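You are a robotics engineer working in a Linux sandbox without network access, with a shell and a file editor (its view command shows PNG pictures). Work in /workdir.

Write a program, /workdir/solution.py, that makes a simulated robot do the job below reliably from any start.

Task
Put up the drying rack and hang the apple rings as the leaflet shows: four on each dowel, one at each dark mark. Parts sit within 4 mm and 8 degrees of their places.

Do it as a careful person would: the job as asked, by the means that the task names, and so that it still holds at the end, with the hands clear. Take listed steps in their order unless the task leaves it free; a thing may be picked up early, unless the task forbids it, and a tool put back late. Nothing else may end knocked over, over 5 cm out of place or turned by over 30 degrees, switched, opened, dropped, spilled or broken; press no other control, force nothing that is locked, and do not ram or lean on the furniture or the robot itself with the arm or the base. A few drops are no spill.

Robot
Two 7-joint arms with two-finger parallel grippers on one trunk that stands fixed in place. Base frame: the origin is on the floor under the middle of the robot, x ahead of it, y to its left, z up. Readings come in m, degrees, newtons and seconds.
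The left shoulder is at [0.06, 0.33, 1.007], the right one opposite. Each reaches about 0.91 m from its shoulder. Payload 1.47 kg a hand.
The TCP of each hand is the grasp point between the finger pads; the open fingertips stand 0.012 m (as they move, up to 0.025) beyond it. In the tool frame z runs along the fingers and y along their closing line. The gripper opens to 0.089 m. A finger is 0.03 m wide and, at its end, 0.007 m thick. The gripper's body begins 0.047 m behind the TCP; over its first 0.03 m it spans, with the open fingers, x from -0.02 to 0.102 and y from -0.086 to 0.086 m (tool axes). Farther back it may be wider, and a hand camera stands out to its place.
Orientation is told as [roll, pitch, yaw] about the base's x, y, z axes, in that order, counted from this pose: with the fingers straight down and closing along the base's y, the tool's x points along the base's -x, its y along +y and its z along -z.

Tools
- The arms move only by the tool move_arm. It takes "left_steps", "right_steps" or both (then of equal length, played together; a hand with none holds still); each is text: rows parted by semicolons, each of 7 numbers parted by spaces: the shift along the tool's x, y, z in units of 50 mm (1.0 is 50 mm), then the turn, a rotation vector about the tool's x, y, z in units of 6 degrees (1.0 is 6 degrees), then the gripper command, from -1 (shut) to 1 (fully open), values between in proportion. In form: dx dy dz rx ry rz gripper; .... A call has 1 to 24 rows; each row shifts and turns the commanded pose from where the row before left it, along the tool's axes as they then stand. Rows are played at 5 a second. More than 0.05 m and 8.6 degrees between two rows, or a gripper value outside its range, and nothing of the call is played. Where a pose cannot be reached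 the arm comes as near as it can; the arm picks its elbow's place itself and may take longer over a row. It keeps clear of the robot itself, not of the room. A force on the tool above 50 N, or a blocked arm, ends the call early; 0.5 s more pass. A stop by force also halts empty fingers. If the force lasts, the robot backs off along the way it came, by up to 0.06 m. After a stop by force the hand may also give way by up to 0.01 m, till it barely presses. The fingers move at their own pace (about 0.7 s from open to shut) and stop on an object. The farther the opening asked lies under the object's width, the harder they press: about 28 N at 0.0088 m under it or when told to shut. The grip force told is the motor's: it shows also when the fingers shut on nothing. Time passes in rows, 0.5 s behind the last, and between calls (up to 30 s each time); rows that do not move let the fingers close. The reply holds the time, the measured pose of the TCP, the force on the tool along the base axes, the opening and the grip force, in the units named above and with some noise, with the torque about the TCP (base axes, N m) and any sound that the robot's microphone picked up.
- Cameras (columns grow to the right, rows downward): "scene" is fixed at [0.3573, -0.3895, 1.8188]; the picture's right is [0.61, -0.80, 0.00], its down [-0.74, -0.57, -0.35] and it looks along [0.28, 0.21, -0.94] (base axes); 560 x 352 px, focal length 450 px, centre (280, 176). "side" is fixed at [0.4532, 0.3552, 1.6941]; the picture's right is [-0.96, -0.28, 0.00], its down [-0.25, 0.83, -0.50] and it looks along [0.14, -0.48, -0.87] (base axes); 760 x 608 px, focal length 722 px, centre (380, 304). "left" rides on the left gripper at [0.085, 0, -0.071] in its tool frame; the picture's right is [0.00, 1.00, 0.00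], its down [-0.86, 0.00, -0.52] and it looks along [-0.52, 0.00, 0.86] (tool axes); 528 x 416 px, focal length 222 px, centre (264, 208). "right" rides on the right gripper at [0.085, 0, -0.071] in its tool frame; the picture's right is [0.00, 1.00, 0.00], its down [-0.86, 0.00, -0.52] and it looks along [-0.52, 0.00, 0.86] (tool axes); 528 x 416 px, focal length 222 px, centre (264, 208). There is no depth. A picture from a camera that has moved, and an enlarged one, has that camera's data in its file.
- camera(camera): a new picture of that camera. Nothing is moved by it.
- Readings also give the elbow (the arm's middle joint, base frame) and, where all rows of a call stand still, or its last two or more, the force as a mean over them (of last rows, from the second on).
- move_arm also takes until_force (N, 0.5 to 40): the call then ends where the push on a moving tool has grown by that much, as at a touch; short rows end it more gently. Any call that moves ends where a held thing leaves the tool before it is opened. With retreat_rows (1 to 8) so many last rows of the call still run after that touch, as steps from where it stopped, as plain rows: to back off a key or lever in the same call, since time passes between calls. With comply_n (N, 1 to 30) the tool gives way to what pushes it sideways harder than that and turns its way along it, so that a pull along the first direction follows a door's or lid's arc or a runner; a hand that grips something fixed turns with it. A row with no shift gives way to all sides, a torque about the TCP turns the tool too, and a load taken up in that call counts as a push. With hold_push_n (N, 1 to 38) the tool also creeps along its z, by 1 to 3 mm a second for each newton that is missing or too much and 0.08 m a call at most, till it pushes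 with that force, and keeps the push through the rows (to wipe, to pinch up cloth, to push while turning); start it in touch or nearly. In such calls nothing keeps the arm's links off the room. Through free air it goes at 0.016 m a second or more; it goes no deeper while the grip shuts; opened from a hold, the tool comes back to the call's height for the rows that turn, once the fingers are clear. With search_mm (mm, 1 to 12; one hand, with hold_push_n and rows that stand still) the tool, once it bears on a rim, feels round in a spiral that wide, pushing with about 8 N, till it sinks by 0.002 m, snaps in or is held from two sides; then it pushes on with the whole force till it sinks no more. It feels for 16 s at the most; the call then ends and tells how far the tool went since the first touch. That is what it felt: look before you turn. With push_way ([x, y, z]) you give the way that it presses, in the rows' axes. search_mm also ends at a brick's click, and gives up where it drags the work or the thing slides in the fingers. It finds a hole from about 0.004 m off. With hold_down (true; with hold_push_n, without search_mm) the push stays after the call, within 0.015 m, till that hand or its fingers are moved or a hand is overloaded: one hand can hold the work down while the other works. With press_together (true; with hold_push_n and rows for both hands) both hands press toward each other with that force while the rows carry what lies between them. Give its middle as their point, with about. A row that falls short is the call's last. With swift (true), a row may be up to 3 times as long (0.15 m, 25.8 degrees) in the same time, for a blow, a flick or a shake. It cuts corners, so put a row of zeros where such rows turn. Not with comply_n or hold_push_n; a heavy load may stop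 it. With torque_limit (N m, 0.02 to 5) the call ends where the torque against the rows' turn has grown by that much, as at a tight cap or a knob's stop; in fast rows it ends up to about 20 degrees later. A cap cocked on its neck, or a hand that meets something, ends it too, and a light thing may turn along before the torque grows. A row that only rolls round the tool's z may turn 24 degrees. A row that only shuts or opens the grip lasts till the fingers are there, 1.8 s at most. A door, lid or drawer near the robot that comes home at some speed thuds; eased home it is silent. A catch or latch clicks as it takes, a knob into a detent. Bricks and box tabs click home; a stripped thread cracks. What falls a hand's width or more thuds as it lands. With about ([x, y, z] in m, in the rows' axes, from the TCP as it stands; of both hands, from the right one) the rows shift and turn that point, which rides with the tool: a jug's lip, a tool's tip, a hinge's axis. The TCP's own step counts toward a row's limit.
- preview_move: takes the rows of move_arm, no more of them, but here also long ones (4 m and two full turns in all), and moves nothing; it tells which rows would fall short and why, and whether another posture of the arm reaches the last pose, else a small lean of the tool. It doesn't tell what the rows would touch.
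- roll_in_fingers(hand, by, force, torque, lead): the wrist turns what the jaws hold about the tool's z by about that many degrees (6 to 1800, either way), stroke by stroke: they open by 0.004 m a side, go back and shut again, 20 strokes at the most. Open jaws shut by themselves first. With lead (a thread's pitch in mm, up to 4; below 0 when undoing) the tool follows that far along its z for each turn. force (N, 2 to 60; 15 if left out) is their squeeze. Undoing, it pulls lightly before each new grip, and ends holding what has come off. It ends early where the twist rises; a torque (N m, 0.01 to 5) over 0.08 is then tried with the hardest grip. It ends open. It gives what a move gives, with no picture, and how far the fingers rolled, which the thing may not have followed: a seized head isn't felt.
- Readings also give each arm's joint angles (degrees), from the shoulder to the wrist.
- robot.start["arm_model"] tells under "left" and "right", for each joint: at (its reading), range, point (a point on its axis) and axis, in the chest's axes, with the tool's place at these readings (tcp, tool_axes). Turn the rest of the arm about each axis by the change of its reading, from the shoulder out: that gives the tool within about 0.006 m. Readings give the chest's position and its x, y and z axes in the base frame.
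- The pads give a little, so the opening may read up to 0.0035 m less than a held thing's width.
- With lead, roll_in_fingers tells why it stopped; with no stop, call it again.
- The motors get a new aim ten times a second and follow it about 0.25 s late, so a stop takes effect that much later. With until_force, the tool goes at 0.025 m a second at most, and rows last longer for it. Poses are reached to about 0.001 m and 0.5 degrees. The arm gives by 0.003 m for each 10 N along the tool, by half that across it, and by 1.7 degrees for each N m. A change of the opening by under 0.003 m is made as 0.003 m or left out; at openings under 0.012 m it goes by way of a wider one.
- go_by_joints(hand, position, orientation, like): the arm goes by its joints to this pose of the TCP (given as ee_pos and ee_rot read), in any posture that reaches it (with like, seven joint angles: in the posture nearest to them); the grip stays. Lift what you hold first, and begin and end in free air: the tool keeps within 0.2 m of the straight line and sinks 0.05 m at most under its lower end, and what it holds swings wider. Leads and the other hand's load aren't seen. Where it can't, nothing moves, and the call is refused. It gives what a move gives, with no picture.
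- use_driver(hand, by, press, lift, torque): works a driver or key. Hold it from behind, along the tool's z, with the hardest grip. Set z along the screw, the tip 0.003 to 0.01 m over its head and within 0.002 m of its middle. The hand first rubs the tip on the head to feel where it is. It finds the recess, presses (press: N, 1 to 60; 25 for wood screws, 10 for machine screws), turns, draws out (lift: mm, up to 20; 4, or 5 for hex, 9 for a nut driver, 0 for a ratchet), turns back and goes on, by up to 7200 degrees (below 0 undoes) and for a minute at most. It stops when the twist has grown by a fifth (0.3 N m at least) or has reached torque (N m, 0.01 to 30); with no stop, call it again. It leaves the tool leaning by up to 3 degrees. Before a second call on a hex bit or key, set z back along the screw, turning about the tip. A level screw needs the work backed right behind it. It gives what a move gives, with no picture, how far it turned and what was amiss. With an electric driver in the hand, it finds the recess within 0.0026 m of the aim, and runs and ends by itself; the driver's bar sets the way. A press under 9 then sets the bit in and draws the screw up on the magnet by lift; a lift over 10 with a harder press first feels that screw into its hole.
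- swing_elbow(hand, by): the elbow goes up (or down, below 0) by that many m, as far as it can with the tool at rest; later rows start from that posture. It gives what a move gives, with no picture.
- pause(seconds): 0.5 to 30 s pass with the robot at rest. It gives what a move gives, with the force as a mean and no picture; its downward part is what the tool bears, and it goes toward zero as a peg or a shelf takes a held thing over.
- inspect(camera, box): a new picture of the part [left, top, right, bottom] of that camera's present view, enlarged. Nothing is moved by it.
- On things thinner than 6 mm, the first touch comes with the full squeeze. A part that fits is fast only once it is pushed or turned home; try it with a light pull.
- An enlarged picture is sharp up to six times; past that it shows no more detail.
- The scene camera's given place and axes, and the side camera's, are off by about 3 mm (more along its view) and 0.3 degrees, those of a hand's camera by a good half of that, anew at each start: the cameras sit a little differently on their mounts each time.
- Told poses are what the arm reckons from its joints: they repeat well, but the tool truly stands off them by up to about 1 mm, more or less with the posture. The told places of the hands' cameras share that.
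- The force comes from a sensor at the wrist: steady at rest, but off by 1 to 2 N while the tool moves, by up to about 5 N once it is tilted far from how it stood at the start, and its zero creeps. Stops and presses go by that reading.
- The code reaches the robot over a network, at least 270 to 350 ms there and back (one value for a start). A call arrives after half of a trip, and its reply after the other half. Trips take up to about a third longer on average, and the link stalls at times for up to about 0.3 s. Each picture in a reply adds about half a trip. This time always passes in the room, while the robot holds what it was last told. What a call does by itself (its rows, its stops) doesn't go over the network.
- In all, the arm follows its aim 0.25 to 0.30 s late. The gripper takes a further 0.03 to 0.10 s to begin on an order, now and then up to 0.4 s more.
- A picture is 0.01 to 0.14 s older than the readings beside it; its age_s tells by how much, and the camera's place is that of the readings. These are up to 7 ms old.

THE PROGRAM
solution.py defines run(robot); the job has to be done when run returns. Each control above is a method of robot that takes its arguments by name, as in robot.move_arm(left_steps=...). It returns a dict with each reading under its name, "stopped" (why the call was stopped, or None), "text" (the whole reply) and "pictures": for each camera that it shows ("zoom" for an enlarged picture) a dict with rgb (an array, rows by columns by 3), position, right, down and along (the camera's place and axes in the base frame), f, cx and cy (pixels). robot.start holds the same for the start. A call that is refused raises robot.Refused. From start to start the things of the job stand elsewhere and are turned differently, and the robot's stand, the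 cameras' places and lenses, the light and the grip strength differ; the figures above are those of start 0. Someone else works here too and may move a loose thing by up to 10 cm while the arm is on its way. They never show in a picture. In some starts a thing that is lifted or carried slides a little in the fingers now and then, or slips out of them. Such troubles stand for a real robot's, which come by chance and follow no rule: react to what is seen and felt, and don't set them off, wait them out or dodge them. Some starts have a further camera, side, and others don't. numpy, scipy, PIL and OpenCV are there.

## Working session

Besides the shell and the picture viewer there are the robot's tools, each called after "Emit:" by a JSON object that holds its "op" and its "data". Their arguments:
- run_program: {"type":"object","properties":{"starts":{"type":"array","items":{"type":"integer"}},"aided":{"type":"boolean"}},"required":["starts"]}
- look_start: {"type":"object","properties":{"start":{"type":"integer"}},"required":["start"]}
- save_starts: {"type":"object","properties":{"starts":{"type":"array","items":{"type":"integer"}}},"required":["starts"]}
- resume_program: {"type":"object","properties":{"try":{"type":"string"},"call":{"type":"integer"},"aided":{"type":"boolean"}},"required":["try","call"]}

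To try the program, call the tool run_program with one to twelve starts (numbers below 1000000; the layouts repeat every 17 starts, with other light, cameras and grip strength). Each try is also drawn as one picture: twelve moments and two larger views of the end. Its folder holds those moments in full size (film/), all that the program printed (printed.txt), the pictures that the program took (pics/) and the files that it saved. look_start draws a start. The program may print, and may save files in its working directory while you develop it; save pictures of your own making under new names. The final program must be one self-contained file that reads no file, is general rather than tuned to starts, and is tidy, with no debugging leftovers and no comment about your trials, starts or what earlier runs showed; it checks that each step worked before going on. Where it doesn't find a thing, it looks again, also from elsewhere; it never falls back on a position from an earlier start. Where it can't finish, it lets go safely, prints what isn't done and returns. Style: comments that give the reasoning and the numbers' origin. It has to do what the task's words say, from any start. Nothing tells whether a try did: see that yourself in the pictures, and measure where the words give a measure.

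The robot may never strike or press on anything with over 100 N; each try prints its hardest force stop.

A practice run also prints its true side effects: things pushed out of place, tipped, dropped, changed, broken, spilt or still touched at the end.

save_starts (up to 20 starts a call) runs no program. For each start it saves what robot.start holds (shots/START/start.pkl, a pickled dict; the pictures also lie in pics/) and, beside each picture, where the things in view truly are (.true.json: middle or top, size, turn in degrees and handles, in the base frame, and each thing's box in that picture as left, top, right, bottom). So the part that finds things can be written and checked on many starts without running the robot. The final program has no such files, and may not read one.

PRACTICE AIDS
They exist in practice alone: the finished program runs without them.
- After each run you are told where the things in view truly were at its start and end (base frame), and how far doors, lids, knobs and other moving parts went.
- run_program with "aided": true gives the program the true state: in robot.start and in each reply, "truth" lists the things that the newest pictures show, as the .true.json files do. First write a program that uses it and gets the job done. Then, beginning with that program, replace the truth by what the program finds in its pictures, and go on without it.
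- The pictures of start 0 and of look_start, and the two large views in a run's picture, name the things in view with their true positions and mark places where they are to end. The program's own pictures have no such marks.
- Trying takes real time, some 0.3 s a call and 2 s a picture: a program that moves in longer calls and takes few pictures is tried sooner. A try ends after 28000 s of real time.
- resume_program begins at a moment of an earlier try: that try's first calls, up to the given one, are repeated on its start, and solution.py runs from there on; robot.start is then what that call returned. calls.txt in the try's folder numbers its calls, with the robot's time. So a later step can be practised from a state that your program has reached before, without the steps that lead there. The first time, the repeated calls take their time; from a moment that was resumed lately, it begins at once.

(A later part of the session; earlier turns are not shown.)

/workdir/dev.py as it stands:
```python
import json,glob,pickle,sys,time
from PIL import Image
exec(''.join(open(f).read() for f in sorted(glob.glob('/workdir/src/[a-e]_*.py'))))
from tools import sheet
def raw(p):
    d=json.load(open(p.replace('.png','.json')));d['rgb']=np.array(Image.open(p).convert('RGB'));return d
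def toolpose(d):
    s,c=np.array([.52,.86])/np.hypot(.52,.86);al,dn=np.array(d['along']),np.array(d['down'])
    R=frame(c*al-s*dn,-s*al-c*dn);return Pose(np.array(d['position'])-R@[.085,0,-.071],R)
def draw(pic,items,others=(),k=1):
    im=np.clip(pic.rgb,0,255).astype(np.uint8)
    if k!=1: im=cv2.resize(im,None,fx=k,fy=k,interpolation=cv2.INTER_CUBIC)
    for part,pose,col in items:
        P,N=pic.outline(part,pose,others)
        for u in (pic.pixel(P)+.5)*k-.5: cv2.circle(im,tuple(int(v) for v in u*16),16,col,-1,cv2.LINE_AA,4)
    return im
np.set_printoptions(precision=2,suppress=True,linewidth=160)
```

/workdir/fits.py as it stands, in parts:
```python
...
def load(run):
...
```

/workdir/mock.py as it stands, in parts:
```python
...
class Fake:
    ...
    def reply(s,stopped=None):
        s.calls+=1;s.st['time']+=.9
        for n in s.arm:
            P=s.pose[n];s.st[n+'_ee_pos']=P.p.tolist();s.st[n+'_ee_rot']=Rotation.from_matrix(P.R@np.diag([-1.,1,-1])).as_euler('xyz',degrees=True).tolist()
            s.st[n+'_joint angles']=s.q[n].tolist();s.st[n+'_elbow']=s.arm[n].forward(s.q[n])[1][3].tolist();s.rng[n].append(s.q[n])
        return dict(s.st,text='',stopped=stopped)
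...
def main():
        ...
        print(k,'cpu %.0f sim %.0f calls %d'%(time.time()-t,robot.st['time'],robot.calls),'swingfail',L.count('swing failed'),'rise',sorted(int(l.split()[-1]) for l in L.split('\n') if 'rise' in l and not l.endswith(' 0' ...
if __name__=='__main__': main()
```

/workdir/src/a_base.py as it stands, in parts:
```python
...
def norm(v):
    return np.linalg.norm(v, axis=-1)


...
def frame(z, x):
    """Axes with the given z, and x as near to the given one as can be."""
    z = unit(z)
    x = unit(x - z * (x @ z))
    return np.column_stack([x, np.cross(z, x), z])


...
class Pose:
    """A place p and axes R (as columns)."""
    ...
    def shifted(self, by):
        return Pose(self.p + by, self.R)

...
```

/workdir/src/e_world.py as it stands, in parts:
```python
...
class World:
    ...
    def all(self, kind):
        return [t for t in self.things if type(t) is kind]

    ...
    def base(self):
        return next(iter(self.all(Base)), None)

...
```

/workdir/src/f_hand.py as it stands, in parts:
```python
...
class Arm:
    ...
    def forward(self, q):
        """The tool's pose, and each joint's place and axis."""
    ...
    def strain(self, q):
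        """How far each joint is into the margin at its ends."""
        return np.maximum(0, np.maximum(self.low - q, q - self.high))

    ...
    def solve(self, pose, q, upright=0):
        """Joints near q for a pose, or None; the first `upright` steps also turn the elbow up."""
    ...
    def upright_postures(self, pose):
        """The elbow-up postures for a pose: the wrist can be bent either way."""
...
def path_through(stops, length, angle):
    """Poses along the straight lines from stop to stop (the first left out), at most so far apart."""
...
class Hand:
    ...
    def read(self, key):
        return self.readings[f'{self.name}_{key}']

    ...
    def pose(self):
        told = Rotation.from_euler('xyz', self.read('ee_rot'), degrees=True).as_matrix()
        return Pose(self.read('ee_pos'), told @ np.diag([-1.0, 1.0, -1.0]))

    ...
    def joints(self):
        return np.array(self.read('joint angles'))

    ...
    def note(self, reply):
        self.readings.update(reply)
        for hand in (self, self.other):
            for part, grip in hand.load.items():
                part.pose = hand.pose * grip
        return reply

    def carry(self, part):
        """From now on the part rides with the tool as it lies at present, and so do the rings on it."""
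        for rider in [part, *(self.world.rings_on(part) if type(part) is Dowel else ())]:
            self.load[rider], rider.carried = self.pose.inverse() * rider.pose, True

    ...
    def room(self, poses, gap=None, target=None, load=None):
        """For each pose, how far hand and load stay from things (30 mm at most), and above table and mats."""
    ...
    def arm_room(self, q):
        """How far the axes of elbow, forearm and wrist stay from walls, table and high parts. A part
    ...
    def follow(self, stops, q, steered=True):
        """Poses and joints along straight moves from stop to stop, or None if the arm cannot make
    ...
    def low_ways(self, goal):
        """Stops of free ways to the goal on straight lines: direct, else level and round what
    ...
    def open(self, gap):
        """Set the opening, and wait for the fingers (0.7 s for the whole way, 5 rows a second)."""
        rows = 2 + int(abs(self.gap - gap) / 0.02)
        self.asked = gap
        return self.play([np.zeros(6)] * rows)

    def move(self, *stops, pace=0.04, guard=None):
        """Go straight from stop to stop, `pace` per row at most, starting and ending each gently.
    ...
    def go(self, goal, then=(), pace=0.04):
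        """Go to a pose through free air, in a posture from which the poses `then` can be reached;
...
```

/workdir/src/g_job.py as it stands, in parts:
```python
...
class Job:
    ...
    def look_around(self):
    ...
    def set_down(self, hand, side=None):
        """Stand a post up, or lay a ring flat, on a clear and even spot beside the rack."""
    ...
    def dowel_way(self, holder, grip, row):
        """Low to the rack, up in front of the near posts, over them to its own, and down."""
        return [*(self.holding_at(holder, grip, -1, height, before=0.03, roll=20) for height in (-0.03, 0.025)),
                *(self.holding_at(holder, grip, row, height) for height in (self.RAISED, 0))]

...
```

View /workdir/pics/f.png

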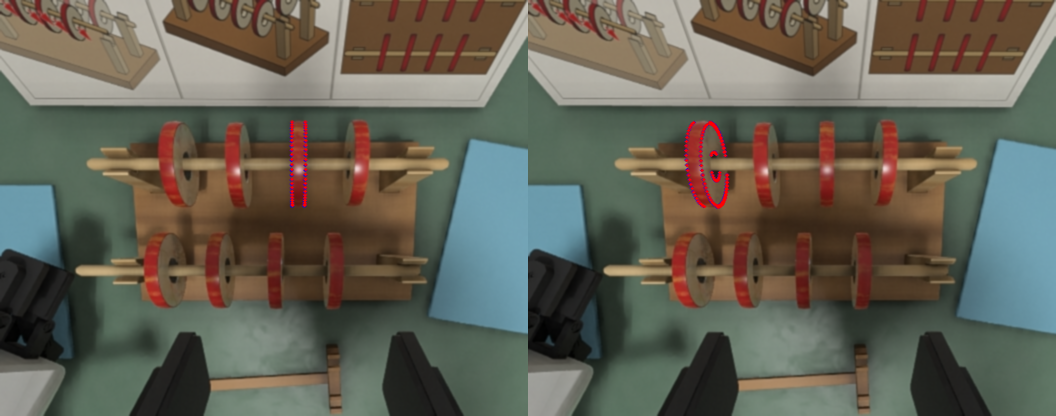

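```bash
cd /workdir && cat > d4.py <<'E'
import sys;K=int(sys.argv[1]);Q=eval(sys.argv[2]);G=eval(sys.argv[3]);sys.argv=['x']
exec(open('mock.py').read().replace("if __name__=='__main__': main()",""))
r=Fake(K);j=Job(r);j.look_around();w=j.world
h=j.right;q=np.array(Q);P,jo,ax=h.arm.forward(q);print(P.p,h.arm_room(q),h.arm.strain(q),jo.round(3),w.base.pose.p)
goal=Pose(np.array(G)/1000,P.R)
for st in(False,True):
    t=h.follow([P,goal],q,st);print(st,t and t[-1][1].round(),t and h.arm_room(t[-1][1]))
q2=h.arm.solve(P,q,2);print(q2, h.arm_room(q2) if q2 is not None else None)
print([(x.round(),h.arm_room(x)) for x in h.arm.upright_postures(P)])
E
python d4.py 6 "[-59.1,86.0,72.8,90.8,-143.9,2.2,-22.2]" "[758.5,-281.7,878.0]"; grep -n "take_dowel" -A12 runs/028_start57/log.txt | cut -c1-150 | head -24; grep -n "take_dowel" -A8 pics/mock6.txt | head -20; grep -n "go_by_joints\|swing" runs/028_start57/calls.txt | cut -c1-220 | sed -n 14,24p
```

```text
    0 swung [  13.  -32.   -3.  125.   -1.   87. -169.]
    9 > survey list
[ 0.76190614 -0.28079155  0.87563844] 0.04000000566244125 [0. 0. 0. 0. 0. 0. 0.] [[ 0.06  -0.33   1.007]
 [ 0.06  -0.33   1.007]
 [ 0.21  -0.581  1.028]
 [ 0.254 -0.556  1.012]
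 [ 0.576 -0.456  0.916]
 [ 0.576 -0.456  0.916]
 [ 0.637 -0.349  0.923]] [ 0.72287918 -0.14406003  0.76      ]
False None None
True None None
[ -59.68722987   87.37191658   73.51757075   91.57828028 -140.88231561
    3.11955423  -26.69114493] 0.03800000160932541
[(array([-11.,  52.,  -1.,  97., -52., -51., -55.]), np.float64(0.07968787435028826)), (array([ -5.,  35.,   3., 104., 129.,  38., 131.]), np.float64(0.17287289334253075))]
44:  176 > take_dowel right 1
45-  184   m17 look_closely s Dowel ok 0.94 109 moved [2.1 -0.0 0.7] 0.1 err [0.3 0.2 0.7] true -90.0 11 axis [-0.0 90.0 -0.0]
46-  189   guarded True went [-0.7 -0.7 -23.1] left [0.3 0.2 0.8] dF [0.3 -0.1 -0.1] T [-10.0 -14.0 -6.0]
47-  193   grasp True 0.0082 28.1 J [6.0 44.0 -16.0 92.0 -134.0 -48.0 51.0]
48-  203 > take_ring left 1 -0.063
49-  212   m18 look_closely s Ring ok 0.95 150 moved [0.5 -0.1 -1.0] 0.0 err [-0.9 0.3 -0.5] true -61.0 0 axis [-0.0 -0.0 90.0]
50-  218   guarded True went [0.6 -0.1 -21.7] left [-0.1 -0.1 -0.2] dF [0.0 0.2 0.1] T [-7.0 21.0 -19.0]
51-  220   grasp True 0.0551 3.5 J [28.0 44.0 1.0 126.0 16.0 -48.0 -3.0]
52-  224 > thread left 1 -0.063
53-  234   m19 thread m Ring ok 0.84 130 moved [-0.0 -0.0 0.0] 3.2 err [-1.0 -0.4 0.5] true 4.0 86 axis [-2.9 87.0 0.7]
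54-  234   m20 present m Dowel ok 0.85 72 moved [-0.5 -0.2 0.7] 1.0 err [0.2 -1.7 2.2] true -86.0 49 axis [-3.1 86.9 -0.3]
55-  252   m21 look_at_hung_ring s Ring ok 0.66 125 moved [-0.8 -1.2 -1.6] 15.7 err [-1.7 1.1 1.6] true -11.0 91 axis [11.5 78.5 -0.7]
56-  252   m22 present m Dowel ok 0.65 149 moved [-1.7 -0.1 -2.0] 2.2 err [-1.2 -2.0 0.1] true -85.0 50 axis [-3.4 86.1 -2.0]
35:  141 > take_dowel right 1
36-  142    choose cost -172.2 room 15.4 height 2.9 cpu 0.1 approach
37-  149    choose cost -172.2 room 15.4 height 2.9 cpu 0.1 approach
38-  153   guarded True went [-0.0 -0.0 -22.0] left [-0.0 -0.0 -0.0] dF [0.0 0.0 0.0] T [0.0 0.0 0.0]
39-  154   grasp True 0.008 5 J [4.0 43.0 -13.0 92.0 -137.0 -46.0 53.0]
40-  158    low_way Dowel rise 0
41-  160    low_way Dowel rise 0
42-  176    low_way Dowel rise 0
43-  176 > take_ring left 1 -0.063
--
103:  351 > take_dowel left -1
104-  358    choose cost -158.9 room 18.9 height 2.9 cpu 0.1 approach
105-  365    choose cost -158.9 room 18.9 height 2.9 cpu 0.1 approach
106-  368   guarded True went [0.0 0.0 -22.0] left [0.0 -0.0 -0.0] dF [0.0 0.0 0.0] T [0.0 0.0 0.0]
107-  370   grasp True 0.008 5 J [29.0 28.0 7.0 120.0 30.0 15.0 -85.0]
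108-  374    low_way Dowel rise 0
109-  376    low_way Dowel rise 0
110-  380    low_way Dowel rise 0
111-  380 > take_ring right -1 -0.063
108:108 182.6 s go_by_joints
122:122 210.5 s go_by_joints
131:131 227.9 s go_by_joints
132:132 229.9 s go_by_joints
133:133 231.4 s go_by_joints
152:152 264.2 s go_by_joints
187:187 322.9 s go_by_joints
211:211 367.3 s go_by_joints
242:242 416.1 s go_by_joints
244:244 418.2 s go_by_joints
246:246 420.6 s go_by_joints
```

```bash
cd /workdir && sed -n 106,121p runs/028_start57/calls.txt | cut -c1-100; cat > d4.py <<'E'
import sys;K=int(sys.argv[1]);Q=eval(sys.argv[2]);sys.argv=['x']
exec(open('mock.py').read().replace("if __name__=='__main__': main()",""))
r=Fake(K);j=Job(r);j.look_around();w=j.world
h=j.right;q=np.array(Q);r.q['right']=q;r.pose['right']=h.arm.forward(q)[0];h.note(r.reply());h.asked=0;r.width['right']=.008
d=max(w.all(Dowel),key=lambda d:d.pose.p[0]);h.carry(d);h.move(h.pose.shifted(.025*Z));print(h.joints.round())
stops=j.dowel_way(h,h.load[d],1)
for i,s in enumerate(stops[:-1]):
    way=next(h.low_ways(s));t=h.follow(way,h.joints,False)
    print(len(way),t and [x[1].round().tolist() for x in t][::2])
    print(h.go(s,then=stops[i+1:],pace=.02),h.joints.round(),h.arm_room(h.joints))
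E
python d4.py 6 "[6.0,44.0,-16.0,92.0,-134.0,-48.0,51.0]"
```

```text
106 178.0 s move_arm
107 179.2 s move_arm
108 182.6 s go_by_joints
109 184.3 s move_arm
110 184.6 s inspect
111 186.0 s move_arm
112 187.2 s move_arm
113 189.0 s move_arm
114 190.1 s move_arm
115 191.2 s move_arm
116 192.8 s move_arm
117 194.5 s move_arm
118 197.0 s move_arm
119 199.1 s move_arm
120 203.4 s move_arm
121 205.4 s move_arm
    0 swung [  13.  -32.   -3.  125.   -1.   87. -169.]
    9 > survey list
[   7.   42.  -17.   91. -135.  -50.   53.]
2 [[7.0, 42.0, -17.0, 91.0, -135.0, -50.0, 53.0], [2.0, 49.0, -16.0, 78.0, -133.0, -52.0, 48.0]]
   34    low_way Dowel None
   34   swing failed right [657.7 -288.9 812.5] [7.2 41.7 -17.4 91.4 -135.5 -50.5 53.4]
False [   7.   42.  -17.   91. -135.  -50.   53.] 0.19231888337649328
2 [[7.0, 42.0, -17.0, 91.0, -135.0, -50.0, 53.0], [3.0, 46.0, -18.0, 77.0, -135.0, -56.0, 51.0]]
   34    low_way Dowel None
   34   swing failed right [657.7 -288.9 867.5] [7.2 41.7 -17.4 91.4 -135.5 -50.5 53.4]
False [   7.   42.  -17.   91. -135.  -50.   53.] 0.19231888337649328
2 None
   34    low_way Dowel None
   34   swing failed right [759.2 -280.9 873.4] [7.2 41.7 -17.4 91.4 -135.5 -50.5 53.4]
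False [   7.   42.  -17.   91. -135.  -50.   53.] 0.19231888337649328
```

```bash
cd /workdir && cat >> d4.py <<'E'
q=h.joints;P=h.pose
for s in stops[:-1]:
    for p in path_through([P,s],.04,6):
        q=h.arm.solve(p,q);print(q.round(),round(h.arm_room(q),3))
    P=s;print()
E
python d4.py 6 "[6.0,44.0,-16.0,92.0,-134.0,-48.0,51.0]" | tail -22; grep -n "stock\|calib" runs/028_start57/log.txt | head -5
```

```text
False [   7.   42.  -17.   91. -135.  -50.   53.] 0.19231888337649328
2 None
   34    low_way Dowel None
   34   swing failed right [759.2 -280.9 873.4] [7.2 41.7 -17.4 91.4 -135.5 -50.5 53.4]
False [   7.   42.  -17.   91. -135.  -50.   53.] 0.19231888337649328
[   5.   45.  -17.   85. -134.  -51.   50.] 0.193
[   2.   49.  -16.   78. -133.  -52.   48.] 0.194
[  -0.   53.  -15.   70. -132.  -53.   45.] 0.194

[   0.   51.  -17.   69. -133.  -56.   48.] 0.211
[   1.   50.  -18.   67. -134.  -59.   50.] 0.209

[  -1.   46.  -15.   73. -131.  -52.   44.] 0.225
[  -4.   44.  -11.   78. -127.  -46.   36.] 0.234
[  -8.   42.   -5.   84. -122.  -39.   26.] 0.226
[ -15.   41.    3.   89. -114.  -33.   12.] 0.21
[ -25.   42.   15.   96. -103.  -26.   -8.] 0.192
[-37.  45.  30. 106. -75. -21. -45.] 0.144
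[-29.  45.  21. 107. -60. -31. -58.] 0.118
[-25.  48.  17. 106. -52. -38. -66.] 0.094
[-22.  52.  16. 103. -48. -44. -72.] 0.071

1:    7   calibrate left True [86.9 2.3 -72.8]
2:   14   calibrate right True [85.5 1.4 -71.5]
3:   14   stock 0 2 missing ['Post', 'Dowel', 'Ring', 'Mat'] gone []
6:   35   stock 1 8 missing [] gone []
70:  293   stock 2 2 missing [] gone []
```

View /workdir/runs/028_start57/film.png

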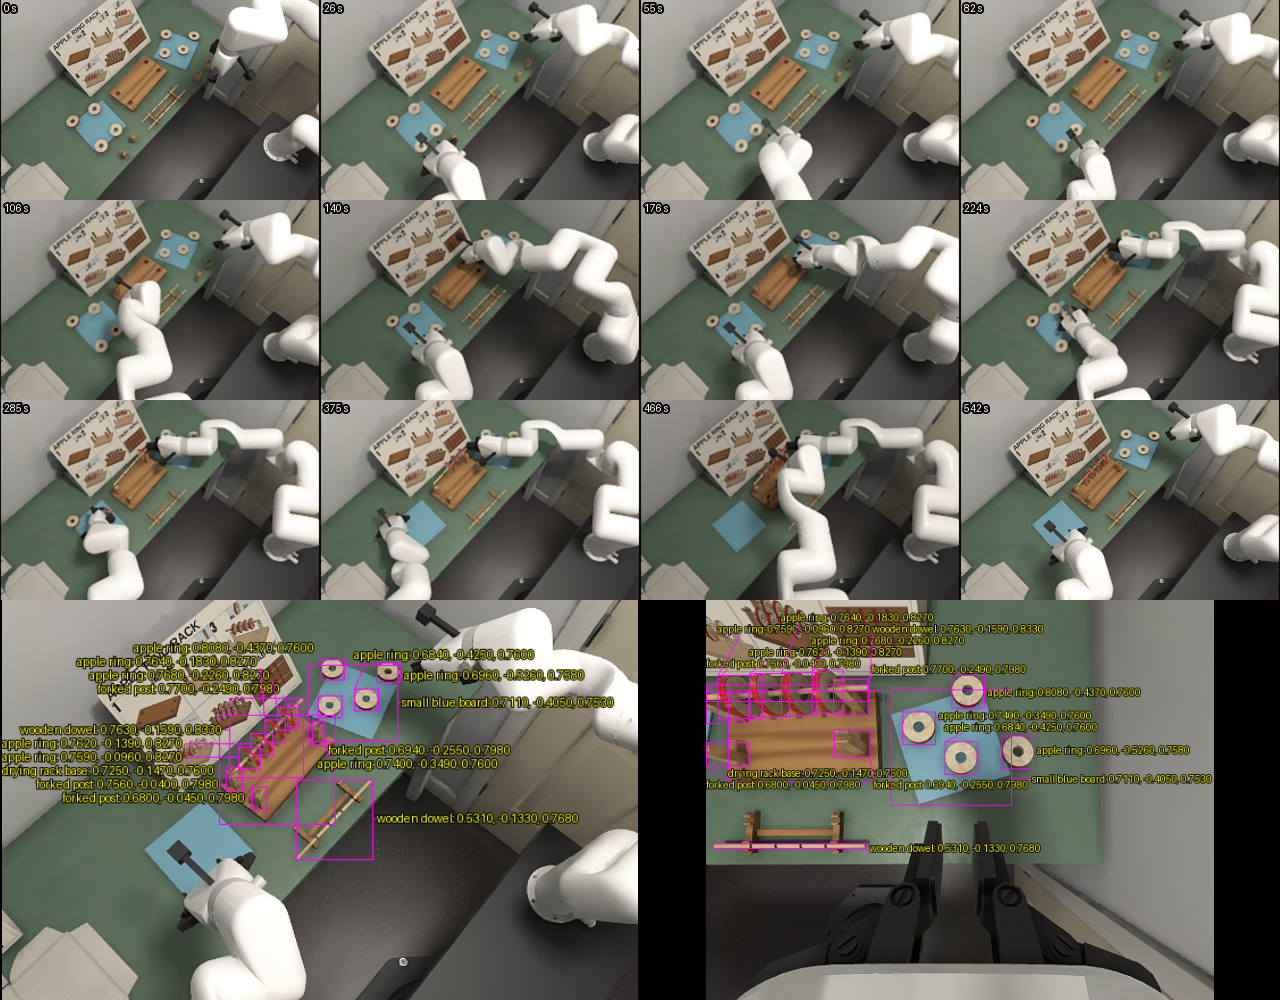

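```bash
cd /workdir && grep -v "thing Mat\|drop_moved m\|^[a-z]" runs/028_start61/log.txt | cut -c1-165 | awk '$1>=40' | head -75
```

```text
   46   m1 look_closely s Post ok 0.90 67 moved [-0.5 -0.4 0.8] 0.1 err [-1.1 -0.1 0.8] true -82.0 0 axis [0.0 0.0 90.0]
   52   guarded True went [0.8 0.2 -20.9] left [-0.5 -0.4 -0.4] dF [0.5 -0.1 0.1] T [5.0 3.0 6.0]
   53   grasp True 0.018 28.9 J [42.0 19.0 -6.0 123.0 -62.0 24.0 100.0]
   55 > insert left 1 1
   55 ! left stopped in row 10 (left hand): the held thing left the tool; the commanded pose is now the measured one
   57 TROUBLE the left hand lost what it held @ travel go_low move check
   57 > recover
   59   forget ('Post', '[608.9 0.3 822.8]') recover
   64   guarded True went [0.0 0.2 49.9] left [0.0 -0.2 0.1] dF [-0.1 0.1 0.1] T [2.0 0.0 3.0]
   64 > survey list
   81   stock 2 8 missing ['Post'] gone []
   85   m3 find_base_again m Base ok 0.96 258 moved [-1.2 1.0 0.0] 0.1 err [-1.4 0.4 0.0] true -96.0 0 axis [5.8 84.2 0.0]
   85   rack found
   85   stock 3 8 missing [] gone []
   85     thing Post new [527.4 11.8 759.0] z [1.0 0.1 -0.0] err [-1.6 -0.2 0.0] -84.0 90
   85 > set_post 1 1
  101   m4 look_closely s Post ok 0.90 67 moved [0.0 -0.6 1.2] 0.7 err [-0.4 -0.8 1.2] true -56.0 0 axis [0.0 0.0 90.0]
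  110   guarded True went [1.3 0.4 -22.6] left [-0.4 -0.2 0.4] dF [0.0 -0.1 0.0] T [4.0 -3.0 3.0]
  112   grasp True 0.018 27.8 J [38.0 17.0 -2.0 124.0 -55.0 40.0 114.0]
  113 > insert left 1 1
  113 ! left stopped in row 12 (left hand): the held thing left the tool; the commanded pose is now the measured one
  116 TROUBLE the left hand lost what it held @ travel go_low move check
  116 > recover
  117   forget ('Post', '[617.0 41.2 823.1]') recover
  122   guarded True went [-0.3 0.3 50.5] left [0.3 -0.3 -0.5] dF [0.0 -0.1 -0.2] T [4.0 -3.0 2.0]
  122 > survey list
  139   stock 4 8 missing [] gone []
  139     thing Post new [576.9 75.3 793.0] z [0.0 0.0 1.0] err [-0.1 0.3 -1.0] -64.0 0
  139 > set_post 1 1
  147   m6 look_closely s Post ok 0.92 67 moved [0.0 -0.2 1.2] 1.1 err [-0.0 0.2 0.2] true -64.0 0 axis [0.0 0.0 90.0]
  152   guarded True went [-0.3 0.7 -22.7] left [0.4 -0.4 0.5] dF [-0.2 0.4 -0.4] T [0.0 -7.0 -2.0]
  158   grasp True 0.018 28.5 J [38.0 23.0 -4.0 116.0 -54.0 36.0 105.0]
  159 > insert left 1 1
  164   m7 insert m Post ok 0.82 43 moved [-0.4 -0.2 0.1] 0.2 err [-0.1 -0.1 -0.3] true -96.0 1 axis [-0.2 0.1 89.8]
  164   m8 find_base_again m Base ok 0.72 66 moved [0.1 0.5 0.0] 0.2 err [0.0 0.2 0.0] true -96.0 0 axis [5.5 84.5 0.0]
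  174   guarded False went [-0.3 0.2 -19.0] left [0.1 0.1 -8.4] dF [-0.1 0.0 1.2] T [4.0 -7.0 4.0] J [26.0 60.0 9.0 59.0 -39.0 34.0 50.0]
  178   m9 insert m Post ok 0.81 57 moved [-0.4 0.3 0.1] 0.4 err [-0.4 0.3 -0.9] true -95.0 0 axis [0.1 0.1 89.9]
  178 > set_post -1 1
  180 > fetch left type function
  188   m10 look_closely s Post ok 0.93 87 moved [2.3 0.9 1.3] 179.8 err [0.6 0.7 1.3] true -84.0 90 axis [-83.8 -6.2 0.1]
  201   guarded True went [-0.9 -1.4 -21.9] left [0.7 0.8 -0.3] dF [-0.1 -0.6 -0.2] T [0.0 -8.0 1.0]
  204   grasp True 0.018 27.8 J [31.0 48.0 20.0 82.0 136.0 -46.0 -101.0]
  205 > set_down left 1
  205   m11 set_down m Post ok 0.98 51 moved [0.8 0.1 1.6] 3.1 err [1.5 -0.3 1.4] true -84.0 90 axis [-83.4 -5.8 3.1]
  205 TROUBLE there is no room to put a part down @ step set_post fetch set_down
  205 > recover
  208 > survey list
  216   stock 5 5 missing [] gone []
  216 > set_post -1 1
  216 > insert left -1 1
  224   hop left True [30.0 37.0 19.0 81.0 78.0 -38.0 -96.0] [1.0 -0.0 -1.0 -0.0 0.0 -0.0 0.0]
  224   hop left False [34.0 34.0 12.0 88.0 15.0 -15.0 -80.0] [-2.0 4.0 7.0 -8.0 64.0 -23.0 -15.0]
  224   hop left False [34.0 34.0 12.0 88.0 15.0 -15.0 -80.0] [-2.0 4.0 7.0 -8.0 64.0 -23.0 -15.0]
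  224   hop left False [40.0 27.0 -3.0 103.0 -113.0 30.0 -49.0] [-9.0 11.0 22.0 -22.0 191.0 -69.0 -46.0]
  224   swing failed left [651.7 -44.1 832.2] [31.1 37.3 18.5 80.9 78.3 -38.4 -95.5]
  224 TROUBLE the left hand has no free way @ step set_post insert travel
  224 > recover
  226 > survey list
  234   stock 6 5 missing [] gone []
  234 > set_down left
  234   m14 set_down m Post ok 0.88 53 moved [-0.3 -0.3 1.1] 0.3 err [-0.3 -1.5 3.5] true -108.0 134 axis [-36.6 27.2 -41.4]
  234 TROUBLE there is no room to put a part down @ attempt recover set_down
  234 > recover
  238 > survey list
  246   stock 7 5 missing [] gone []
  246 > set_down left
  246   m16 set_down m Post ok 0.88 53 moved [-0.1 0.0 0.1] 0.1 err [-0.4 -1.5 3.6] true -108.0 134 axis [-36.5 27.2 -41.4]
  246 TROUBLE there is no room to put a part down @ attempt recover set_down
  246 > set_post -1 1
  246 > insert left -1 1
  253   hop left True [33.0 35.0 13.0 86.0 31.0 -21.0 -84.0] [1.0 -0.0 -1.0 -0.0 -0.0 0.0 1.0]
  256   hop left True [35.0 32.0 8.0 92.0 -17.0 -4.0 -72.0] [-0.0 0.0 0.0 -0.0 -1.0 0.0 1.0]
  256   hop left True [35.0 32.0 8.0 92.0 -17.0 -4.0 -72.0] [-0.0 0.0 0.0 -0.0 -1.0 0.0 1.0]
  258   hop left True [40.0 27.0 -3.0 103.0 -113.0 31.0 -49.0] [-0.0 0.0 0.0 -0.0 -0.0 0.0 -0.0]
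  261   m17 insert m Post ok 0.93 52 moved [1.1 -0.1 0.8] 0.3 err [-1.4 -1.4 -0.8] true 84.0 3 axis [-0.4 0.0 89.6]
```

```bash
cd /workdir && grep -v "thing Mat\|drop_moved m\|^[a-z]" runs/028_start62/log.txt | cut -c1-165 | awk '($1>=40 && $1<330) || ($1>795 && $1<900)' | head -110
```

```text
   44   m1 look_closely s Post ok 0.81 68 moved [-1.2 -0.2 -0.1] 1.4 err [-0.8 0.1 -0.1] true -93.0 0 axis [0.0 0.0 90.0]
   49   guarded True went [-0.5 -0.7 -22.4] left [0.4 0.1 0.8] dF [0.0 0.2 0.4] T [22.0 18.0 14.0]
   55   grasp True 0.0181 27.9 J [20.0 14.0 -4.0 131.0 -85.0 7.0 97.0]
   57 > insert left 1 1
   62   m2 insert m Post ok 0.77 44 moved [0.3 -0.3 -0.1] 0.1 err [-0.6 0.0 -0.3] true -86.0 0 axis [0.1 0.0 89.9]
   62   m3 find_base_again m Base ok 0.76 65 moved [-1.1 -0.4 0.0] 0.1 err [-1.5 -0.4 0.0] true -86.0 0 axis [-3.4 86.6 0.0]
   67   guarded False went [-0.1 -0.2 -19.5] left [0.2 0.1 -7.7] dF [-0.1 0.2 1.0] T [27.0 16.0 18.0] J [18.0 48.0 6.0 80.0 -45.0 27.0 61.0]
   70   m4 insert m Post ok 0.73 57 moved [-0.6 0.1 -0.2] 0.5 err [-1.4 -0.2 -1.2] true -87.0 0 axis [0.1 0.2 89.8]
   70 > set_post -1 1
   76   m5 look_closely s Post ok 0.81 68 moved [-0.8 -0.7 0.3] 179.8 err [-0.9 -1.2 0.3] true -51.0 0 axis [0.0 0.0 90.0]
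   82   guarded True went [0.0 -0.5 -22.4] left [-0.0 -0.3 -0.0] dF [0.1 -0.2 0.1] T [38.0 -6.0 19.0]
   84   grasp True 0.0181 28.0 J [26.0 14.0 -3.0 128.0 -60.0 35.0 112.0]
   85 > insert left -1 1
   90   m6 insert m Post ok 0.83 44 moved [0.1 -0.0 0.0] 0.1 err [-0.9 0.6 -0.6] true -86.0 0 axis [-0.5 0.0 89.5]
   90   m7 find_base_again m Base ok 0.75 44 moved [0.4 0.1 0.0] 0.3 err [-1.1 -0.2 0.0] true -86.0 0 axis [-3.1 86.9 0.0]
   95   guarded False went [0.5 0.2 -19.1] left [-0.0 -0.2 -8.0] dF [0.0 0.1 0.8] T [25.0 17.0 17.0] J [21.0 36.0 4.0 98.0 -53.0 22.0 73.0]
   99   m8 insert m Post ok 0.68 58 moved [-0.8 -0.0 0.2] 0.1 err [-1.6 0.5 -0.8] true -87.0 0 axis [0.1 -0.0 89.9]
   99 > set_post 1 -1
  108   m9 look_closely s Post ok 0.91 47 moved [0.1 0.5 1.8] 175.4 err [-0.2 0.7 1.8] true -91.0 0 axis [0.0 0.0 90.0]
  119   guarded True went [0.2 -0.7 -21.3] left [-0.2 0.1 -0.9] dF [-0.2 -0.5 -0.1] T [5.0 -1.0 1.0]
  123   grasp True 0.0181 27.8 J [23.0 17.0 -14.0 128.0 -80.0 3.0 91.0]
  124 > insert right 1 -1
  128   m10 insert m Post ok 0.80 42 moved [-0.2 0.1 -0.0] 0.3 err [-0.0 0.5 -0.3] true -86.0 0 axis [-0.2 0.1 89.7]
  128   m11 find_base_again m Base ok 0.73 64 moved [1.5 0.5 0.0] 0.1 err [0.4 0.3 0.0] true -86.0 0 axis [-3.2 86.8 0.0]
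  138   guarded False went [0.1 0.8 -18.2] left [-0.1 0.1 -8.3] dF [0.2 0.1 0.7] T [0.0 2.0 0.0] J [6.0 44.0 8.0 89.0 -38.0 16.0 41.0]
  141   m12 insert m Post ok 0.81 55 moved [0.0 -0.4 0.3] 0.0 err [-0.7 0.2 0.3] true -87.0 0 axis [-0.0 -0.0 90.0]
  141 > set_post -1 -1
  149   m13 look_closely s Post ok 0.82 74 moved [0.6 0.2 1.2] 3.6 err [-0.3 0.9 1.2] true -121.0 0 axis [0.0 0.0 90.0]
  154   guarded True went [-0.9 -0.9 -22.6] left [0.5 0.3 0.5] dF [-0.2 -0.2 0.2] T [-2.0 0.0 -2.0]
  155   grasp True 0.0181 28.1 J [-1.0 5.0 -0.0 142.0 -35.0 18.0 61.0]
  157 > insert right -1 -1
  157 ! right stopped in row 13 (right hand): the held thing left the tool; the commanded pose is now the measured one
  160 TROUBLE the right hand lost what it held @ travel go_low move check
  160 > recover
  161   forget ('Post', '[616.3 -239.2 823.6]') recover
  166   guarded True went [0.1 -0.1 49.9] left [-0.1 0.1 0.1] dF [0.1 0.0 0.1] T [0.0 -2.0 -1.0]
  166 > survey list
  180   hop right True [6.0 6.0 -0.0 114.0 -8.0 25.0 12.0] [-8.0 -0.0 8.0 -0.0 -2.0 0.0 1.0]
  186   stock 2 8 missing ['Post'] gone []
  191   m15 find_base_again m Base ok 0.90 181 moved [0.6 0.2 0.0] 0.0 err [0.4 0.1 0.0] true -86.0 0 axis [-3.5 86.5 0.0]
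  191   rack found
  191   stock 3 8 missing [] gone []
  191     thing Post new [575.4 -235.3 759.0] z [0.0 -1.0 -0.0] err [0.4 -0.3 0.0] -89.0 90
  191 > set_post -1 -1
  201 > fetch right type function
  206   m16 look_closely s Post ok 0.85 93 moved [-0.2 -1.1 0.8] 179.6 err [0.2 -1.4 0.8] true -89.0 90 axis [-1.3 88.5 0.8]
  215   guarded True went [-1.1 -0.7 -21.9] left [0.6 0.4 -0.1] dF [0.2 -0.3 0.1] T [5.0 1.0 0.0]
  217   grasp True 0.0181 27.8 J [22.0 30.0 -5.0 110.0 -22.0 49.0 123.0]
  218 > set_down right -1
  218   m17 set_down m Post ok 0.82 58 moved [0.0 -0.3 2.2] 2.4 err [0.7 -0.9 2.2] true -10.0 90 axis [-0.8 87.4 2.4]
  218 TROUBLE there is no room to put a part down @ step set_post fetch set_down
  218 > recover
  221 > survey list
  227   hop left True [39.0 3.0 -0.0 114.0 -34.0 40.0 61.0] [-11.0 0.0 11.0 -0.0 -1.0 1.0 1.0]
  230   stock 4 5 missing [] gone []
  230 > set_down right
  230   m19 set_down m Post ok 0.79 58 moved [-0.0 -0.0 0.4] 0.1 err [0.8 -1.9 2.5] true -10.0 90 axis [-0.8 87.4 2.5]
  230 TROUBLE there is no room to put a part down @ attempt recover set_down
  230 > recover
  234 > survey list
  240   hop left True [40.0 2.0 -0.0 115.0 -34.0 40.0 61.0] [-11.0 0.0 11.0 -0.0 -1.0 0.0 0.0]
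  242   stock 5 5 missing [] gone []
  242 > set_down right
  242   m21 set_down m Post ok 0.83 58 moved [-0.0 -0.0 0.1] 0.1 err [0.8 -0.7 2.5] true -9.0 90 axis [-0.9 87.3 2.5]
  242 TROUBLE there is no room to put a part down @ attempt recover set_down
  242 > set_post -1 -1
  242 > insert right -1 -1
  254   m22 insert m Post ok 0.77 57 moved [-0.0 0.2 -0.1] 0.0 err [0.8 -2.0 -1.5] true -87.0 2 axis [0.2 -0.1 89.8]
  254   m23 find_base_again m Base FAIL 0.59 106 moved [1.9 5.1 0.0] 0.2 err [-0.1 4.8 0.0] true -86.0 0 axis [-3.6 86.4 0.0]
  254 TROUBLE the base is not where it was @ step set_post insert find_base_again
  254 > recover
  255 > survey list
  262   hop left True [40.0 2.0 -0.0 115.0 -34.0 40.0 61.0] [-10.0 0.0 10.0 -0.0 -0.0 0.0 0.0]
  265   stock 6 5 missing [] gone []
  265 > set_post -1 -1
  265 > insert right -1 -1
  267   m25 insert m Post ok 0.79 58 moved [0.0 0.2 0.1] 0.0 err [-0.1 -1.5 -1.2] true -87.0 2 axis [0.1 0.0 89.9]
  267   m26 find_base_again m Base FAIL 0.52 109 moved [1.3 7.8 0.0] 0.0 err [-0.4 7.1 0.0] true -86.0 0 axis [-3.4 86.6 0.0]
  267 TROUBLE the base is not where it was @ step set_post insert find_base_again
  267 > recover
  269 > survey list
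  275   hop left True [40.0 2.0 -0.0 115.0 -34.0 40.0 62.0] [-10.0 0.0 10.0 -0.0 -0.0 1.0 0.0]
  278   stock 7 5 missing [] gone []
  278 > set_down right
  278   m28 set_down m Post ok 0.80 48 moved [0.0 -0.5 -1.0] 2.3 err [0.1 -1.8 -2.5] true -87.0 2 axis [0.3 -2.3 87.7]
  278 TROUBLE there is no room to put a part down @ attempt recover set_down
  278 > recover
  282 > survey list
  288   hop left True [40.0 2.0 -0.0 115.0 -34.0 40.0 61.0] [-11.0 0.0 11.0 -0.0 -1.0 0.0 0.0]
  291   stock 8 5 missing [] gone []
  291 > set_down right
  291   m30 set_down m Post ok 0.83 47 moved [-0.0 0.9 0.9] 1.3 err [0.1 -1.6 -1.9] true -87.0 2 axis [0.3 -1.0 89.0]
  291 TROUBLE there is no room to put a part down @ attempt recover set_down
  291 > set_post -1 -1
  291 > insert right -1 -1
  295   m31 insert m Post ok 0.79 48 moved [-0.0 0.1 0.1] 0.0 err [-0.1 -0.5 -1.6] true -87.0 3 axis [-0.1 -0.1 89.9]
  295   m32 find_base_again m Base ok 0.76 106 moved [1.3 4.9 0.0] 0.2 err [-0.1 4.8 0.0] true -86.0 0 axis [-3.6 86.4 0.0]
  303   guarded False went [0.4 0.3 -3.5] left [-0.4 -0.1 -22.6] dF [-0.4 -0.1 0.9] T [0.0 -1.0 -6.0] J [-19.0 63.0 25.0 68.0 46.0 72.0 58.0]
  312   felt [-1.4 1.6 -7.8] stopped in row 2 (right hand): it sank and bears again, or is held from two sides; the commanded pose is now the measured one
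  315   m33 insert m Post ok 0.91 51 moved [-0.4 -0.7 1.2] 0.2 err [0.2 1.9 1.2] true -87.0 0 axis [-0.0 0.1 89.9]
  315 > take_dowel right 1
  325   m34 look_closely s Dowel ok 0.93 107 moved [1.4 0.4 1.4] 0.2 err [0.5 0.1 1.4] true -99.0 11 axis [9.3 80.7 0.1]
  802   stock 9 5 missing [] gone []
  802 > take_ring right -1 0.063
  808   m93 look_closely s Ring ok 0.95 150 moved [-0.1 0.1 0.3] 0.0 err [0.3 0.5 0.8] true -60.0 0 axis [-0.0 0.0 90.0]
  813   guarded False went [-0.9 0.6 -18.6] left [0.2 -0.4 -3.6] dF [-0.4 0.3 0.6] T [4.0 14.0 -2.0] J [-5.0 42.0 -2.0 135.0 8.0 -54.0 1.0]
  813 TROUBLE the hand met something on its way down @ step work_on_row take_ring pick
  813 > recover
  818   guarded True went [-0.6 -0.3 49.2] left [0.6 0.3 0.8] dF [0.0 0.0 0.0] T [1.0 10.0 -3.0]
  819 > survey list
```

```bash
cd /workdir && cat > d5.py <<'E'
import sys;K=int(sys.argv[1]);Q=eval(sys.argv[2]);PP=eval(sys.argv[3]);name=sys.argv[4];sys.argv=['x']
exec(open('mock.py').read().replace("if __name__=='__main__': main()",""))
r=Fake(K);j=Job(r);j.look_around();w=j.world
h=getattr(j,name);q=np.array(Q);r.q[name]=q;r.pose[name]=h.arm.forward(q)[0];h.note(r.reply());h.asked=0;r.width[name]=.018
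d=min(w.all(Post),key=lambda d:norm(d.pose.p-PP[0]));d.pose=Pose(PP[0],frame(np.array(PP[1]),np.array(PP[2])));h.carry(d);h.move(h.pose.shifted(.012*Z));print(h.load[d].p,h.load[d].R.round(2))
def ch(s,options,gap,load=None):
    options=list(options);print(len(options))
    for o in options[::max(1,len(options)//25)]:
        a,b=s.room(o.stops,gap,o.part,load);print(o.stops[1].p.round(3),o.stops[1].R[:,2].round(2),a.min().round(4),b.min().round(4),[(x.round().tolist(),round(s.arm_room(x),3)) for x in s.arm.upright_postures(o.stops[1])])
Hand.choose=ch
j.set_down(h,h.side)
E
python d5.py 10 "[31.0,48.0,20.0,82.0,136.0,-46.0,-101.0]" "[[.529,.012,.759],[-1,-.1,0],[0,0,1.]]" left 2>&1 | cut -c1-220 | head -40
```

```text
    8 > survey list
[-0.00930358  0.00409712  0.02306563] [[ 0.35  0.01 -0.94]
 [ 0.   -1.   -0.01]
 [-0.94 -0.   -0.35]]
   33 > set_down left 1
168
[0.587 0.028 0.795] [-0.94 -0.   -0.35] 0.0045 -0.0276 []
[0.587 0.053 0.795] [-0.94 -0.   -0.35] -0.0023 -0.0276 []
[0.587 0.078 0.795] [-0.94 -0.   -0.35] -0.0023 -0.0276 []
[0.587 0.128 0.795] [-0.94 -0.   -0.35] 0.0145 -0.0276 []
[0.587 0.153 0.795] [-0.94 -0.   -0.35] 0.0105 -0.0276 []
[0.587 0.178 0.795] [-0.94 -0.   -0.35] -0.0022 -0.0276 []
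[0.612 0.028 0.795] [-0.94 -0.   -0.35] 0.0 -0.0276 []
[0.612 0.053 0.795] [-0.94 -0.   -0.35] -0.004 -0.0276 []
[0.612 0.078 0.795] [-0.94 -0.   -0.35] -0.0041 -0.0276 []
[0.612 0.153 0.795] [-0.94 -0.   -0.35] 0.0167 -0.0276 []
[0.612 0.178 0.795] [-0.94 -0.   -0.35] -0.0026 -0.0276 []
[0.687 0.053 0.801] [-0.94 -0.   -0.35] -0.0039 -0.0216 []
[0.687 0.153 0.801] [-0.94 -0.   -0.35] 0.0109 -0.0216 []
[0.712 0.053 0.801] [-0.94 -0.   -0.35] -0.0034 -0.0216 []
[0.712 0.078 0.801] [-0.94 -0.   -0.35] -0.003 -0.0216 []
[0.712 0.103 0.801] [-0.94 -0.   -0.35] 0.0 -0.0216 []
[0.712 0.128 0.801] [-0.94 -0.   -0.35] 0.018 -0.0216 []
[0.712 0.153 0.801] [-0.94 -0.   -0.35] 0.011 -0.0216 []
[0.737 0.053 0.801] [-0.94 -0.   -0.35] 0.0 -0.0216 []
[0.737 0.078 0.801] [-0.94 -0.   -0.35] 0.0 -0.0216 []
[0.737 0.103 0.801] [-0.94 -0.   -0.35] 0.0 -0.0216 []
[0.737 0.128 0.801] [-0.94 -0.   -0.35] 0.02 -0.0216 []
[0.737 0.153 0.801] [-0.94 -0.   -0.35] 0.0192 -0.0216 []
[0.762 0.103 0.801] [-0.94 -0.   -0.35] 0.0 -0.0216 []
[0.762 0.128 0.801] [-0.94 -0.   -0.35] 0.0128 -0.0216 []
[0.762 0.153 0.801] [-0.94 -0.   -0.35] 0.0281 -0.0216 []
[0.787 0.128 0.801] [-0.94 -0.   -0.35] 0.0072 -0.0216 []
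[0.787 0.153 0.801] [-0.94 -0.   -0.35] 0.008 -0.0216 []
   33 TROUBLE there is no room to put a part down @ set_down
Traceback (most recent call last):
  File "/workdir/d5.py", line 11, in <module>
    j.set_down(h,h.side)
    ~~~~~~~~~~^^^^^^^^^^
  File "<string>", line 2069, in g
```

```bash
cd /workdir && grep -v "thing Mat\|drop_moved m\|^[a-z]" runs/028_start62/log.txt | cut -c1-165 | awk '($1>765 && $1<915)' | head -60; python fits.py 028_start62:91,93
```

```text
  769   m89 look_at_hung_ring s Ring ok 0.81 128 moved [1.8 -1.3 0.9] 0.9 err [-0.8 1.1 0.5] true 4.0 90 axis [-2.7 87.3 -0.4]
  769   m90 present m Dowel ok 0.84 93 moved [1.9 0.1 0.6] 1.1 err [0.2 0.4 0.1] true -86.0 54 axis [-4.0 86.0 -0.4]
  771 > take_ring right -1 0.063
  779   m91 look_closely s Ring ok 0.96 150 moved [0.3 0.7 0.9] 0.0 err [0.4 0.3 1.4] true -60.0 0 axis [-0.0 0.0 90.0]
  784   guarded False went [-0.5 0.4 -18.1] left [0.3 -0.4 -3.6] dF [-0.1 -0.6 0.5] T [1.0 10.0 -3.0] J [-1.0 28.0 -11.0 126.0 157.0 33.0 -162.0]
  784 TROUBLE the hand met something on its way down @ step work_on_row take_ring pick
  784 > recover
  788   guarded True went [0.8 0.2 49.7] left [-0.8 -0.2 0.3] dF [-0.1 -0.1 -0.1] T [-2.0 8.0 -4.0]
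  790 > survey list
  802   stock 9 5 missing [] gone []
  802 > take_ring right -1 0.063
  808   m93 look_closely s Ring ok 0.95 150 moved [-0.1 0.1 0.3] 0.0 err [0.3 0.5 0.8] true -60.0 0 axis [-0.0 0.0 90.0]
  813   guarded False went [-0.9 0.6 -18.6] left [0.2 -0.4 -3.6] dF [-0.4 0.3 0.6] T [4.0 14.0 -2.0] J [-5.0 42.0 -2.0 135.0 8.0 -54.0 1.0]
  813 TROUBLE the hand met something on its way down @ step work_on_row take_ring pick
  813 > recover
  818   guarded True went [-0.6 -0.3 49.2] left [0.6 0.3 0.8] dF [0.0 0.0 0.0] T [1.0 10.0 -3.0]
  819 > survey list
  830   stock 10 5 missing [] gone []
  830 > take_ring right -1 0.063
  837   m95 look_closely s Ring ok 0.94 150 moved [0.1 0.3 0.4] 0.0 err [0.5 0.7 0.9] true -60.0 0 axis [-0.0 0.0 90.0]
  842   guarded False went [1.0 -0.7 -18.8] left [-0.8 -0.0 -2.9] dF [0.0 0.1 0.5] T [6.0 12.0 -5.0] J [6.0 44.0 -1.0 130.0 36.0 -52.0 -3.0]
  842 TROUBLE the hand met something on its way down @ step work_on_row take_ring pick
  842 > recover
  846   guarded True went [-0.5 0.6 50.0] left [0.5 -0.6 0.0] dF [0.3 0.0 -0.1] T [4.0 11.0 -4.0]
  848 > survey list
  859   stock 11 5 missing [] gone []
  859 > take_ring right -1 0.063
  868   m97 look_closely s Ring ok 0.95 150 moved [0.8 0.1 0.9] 0.0 err [1.3 0.8 1.4] true -60.0 0 axis [-0.0 0.0 90.0]
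  873   guarded True went [-0.6 0.0 -22.4] left [-0.0 -0.0 -0.1] dF [0.2 0.1 0.0] T [8.0 11.0 -5.0]
  873 ! right stopped in row 2 (right hand): the held thing left the tool; the commanded pose is now the measured one
  877 ! right stopped in row 2 (right hand): the held thing left the tool; the commanded pose is now the measured one
  880 ! right stopped in row 2 (right hand): the held thing left the tool; the commanded pose is now the measured one
  885   grasp False 0.0632 0.1 J [12.0 49.0 1.0 116.0 68.0 -51.0 -17.0]
  885 TROUBLE the fingers missed @ step work_on_row take_ring pick
  885 > recover
  889   guarded True went [-0.2 0.1 50.2] left [0.2 -0.1 -0.2] dF [0.2 -0.1 0.0] T [9.0 10.0 -2.0]
  890 > survey list
  902   stock 12 5 missing [] gone []
  902 > take_ring right -1 0.063
  910   m99 look_closely s Ring ok 0.96 150 moved [0.8 -1.8 0.5] 0.0 err [0.2 0.1 1.0] true -60.0 0 axis [-0.0 0.0 90.0]
```

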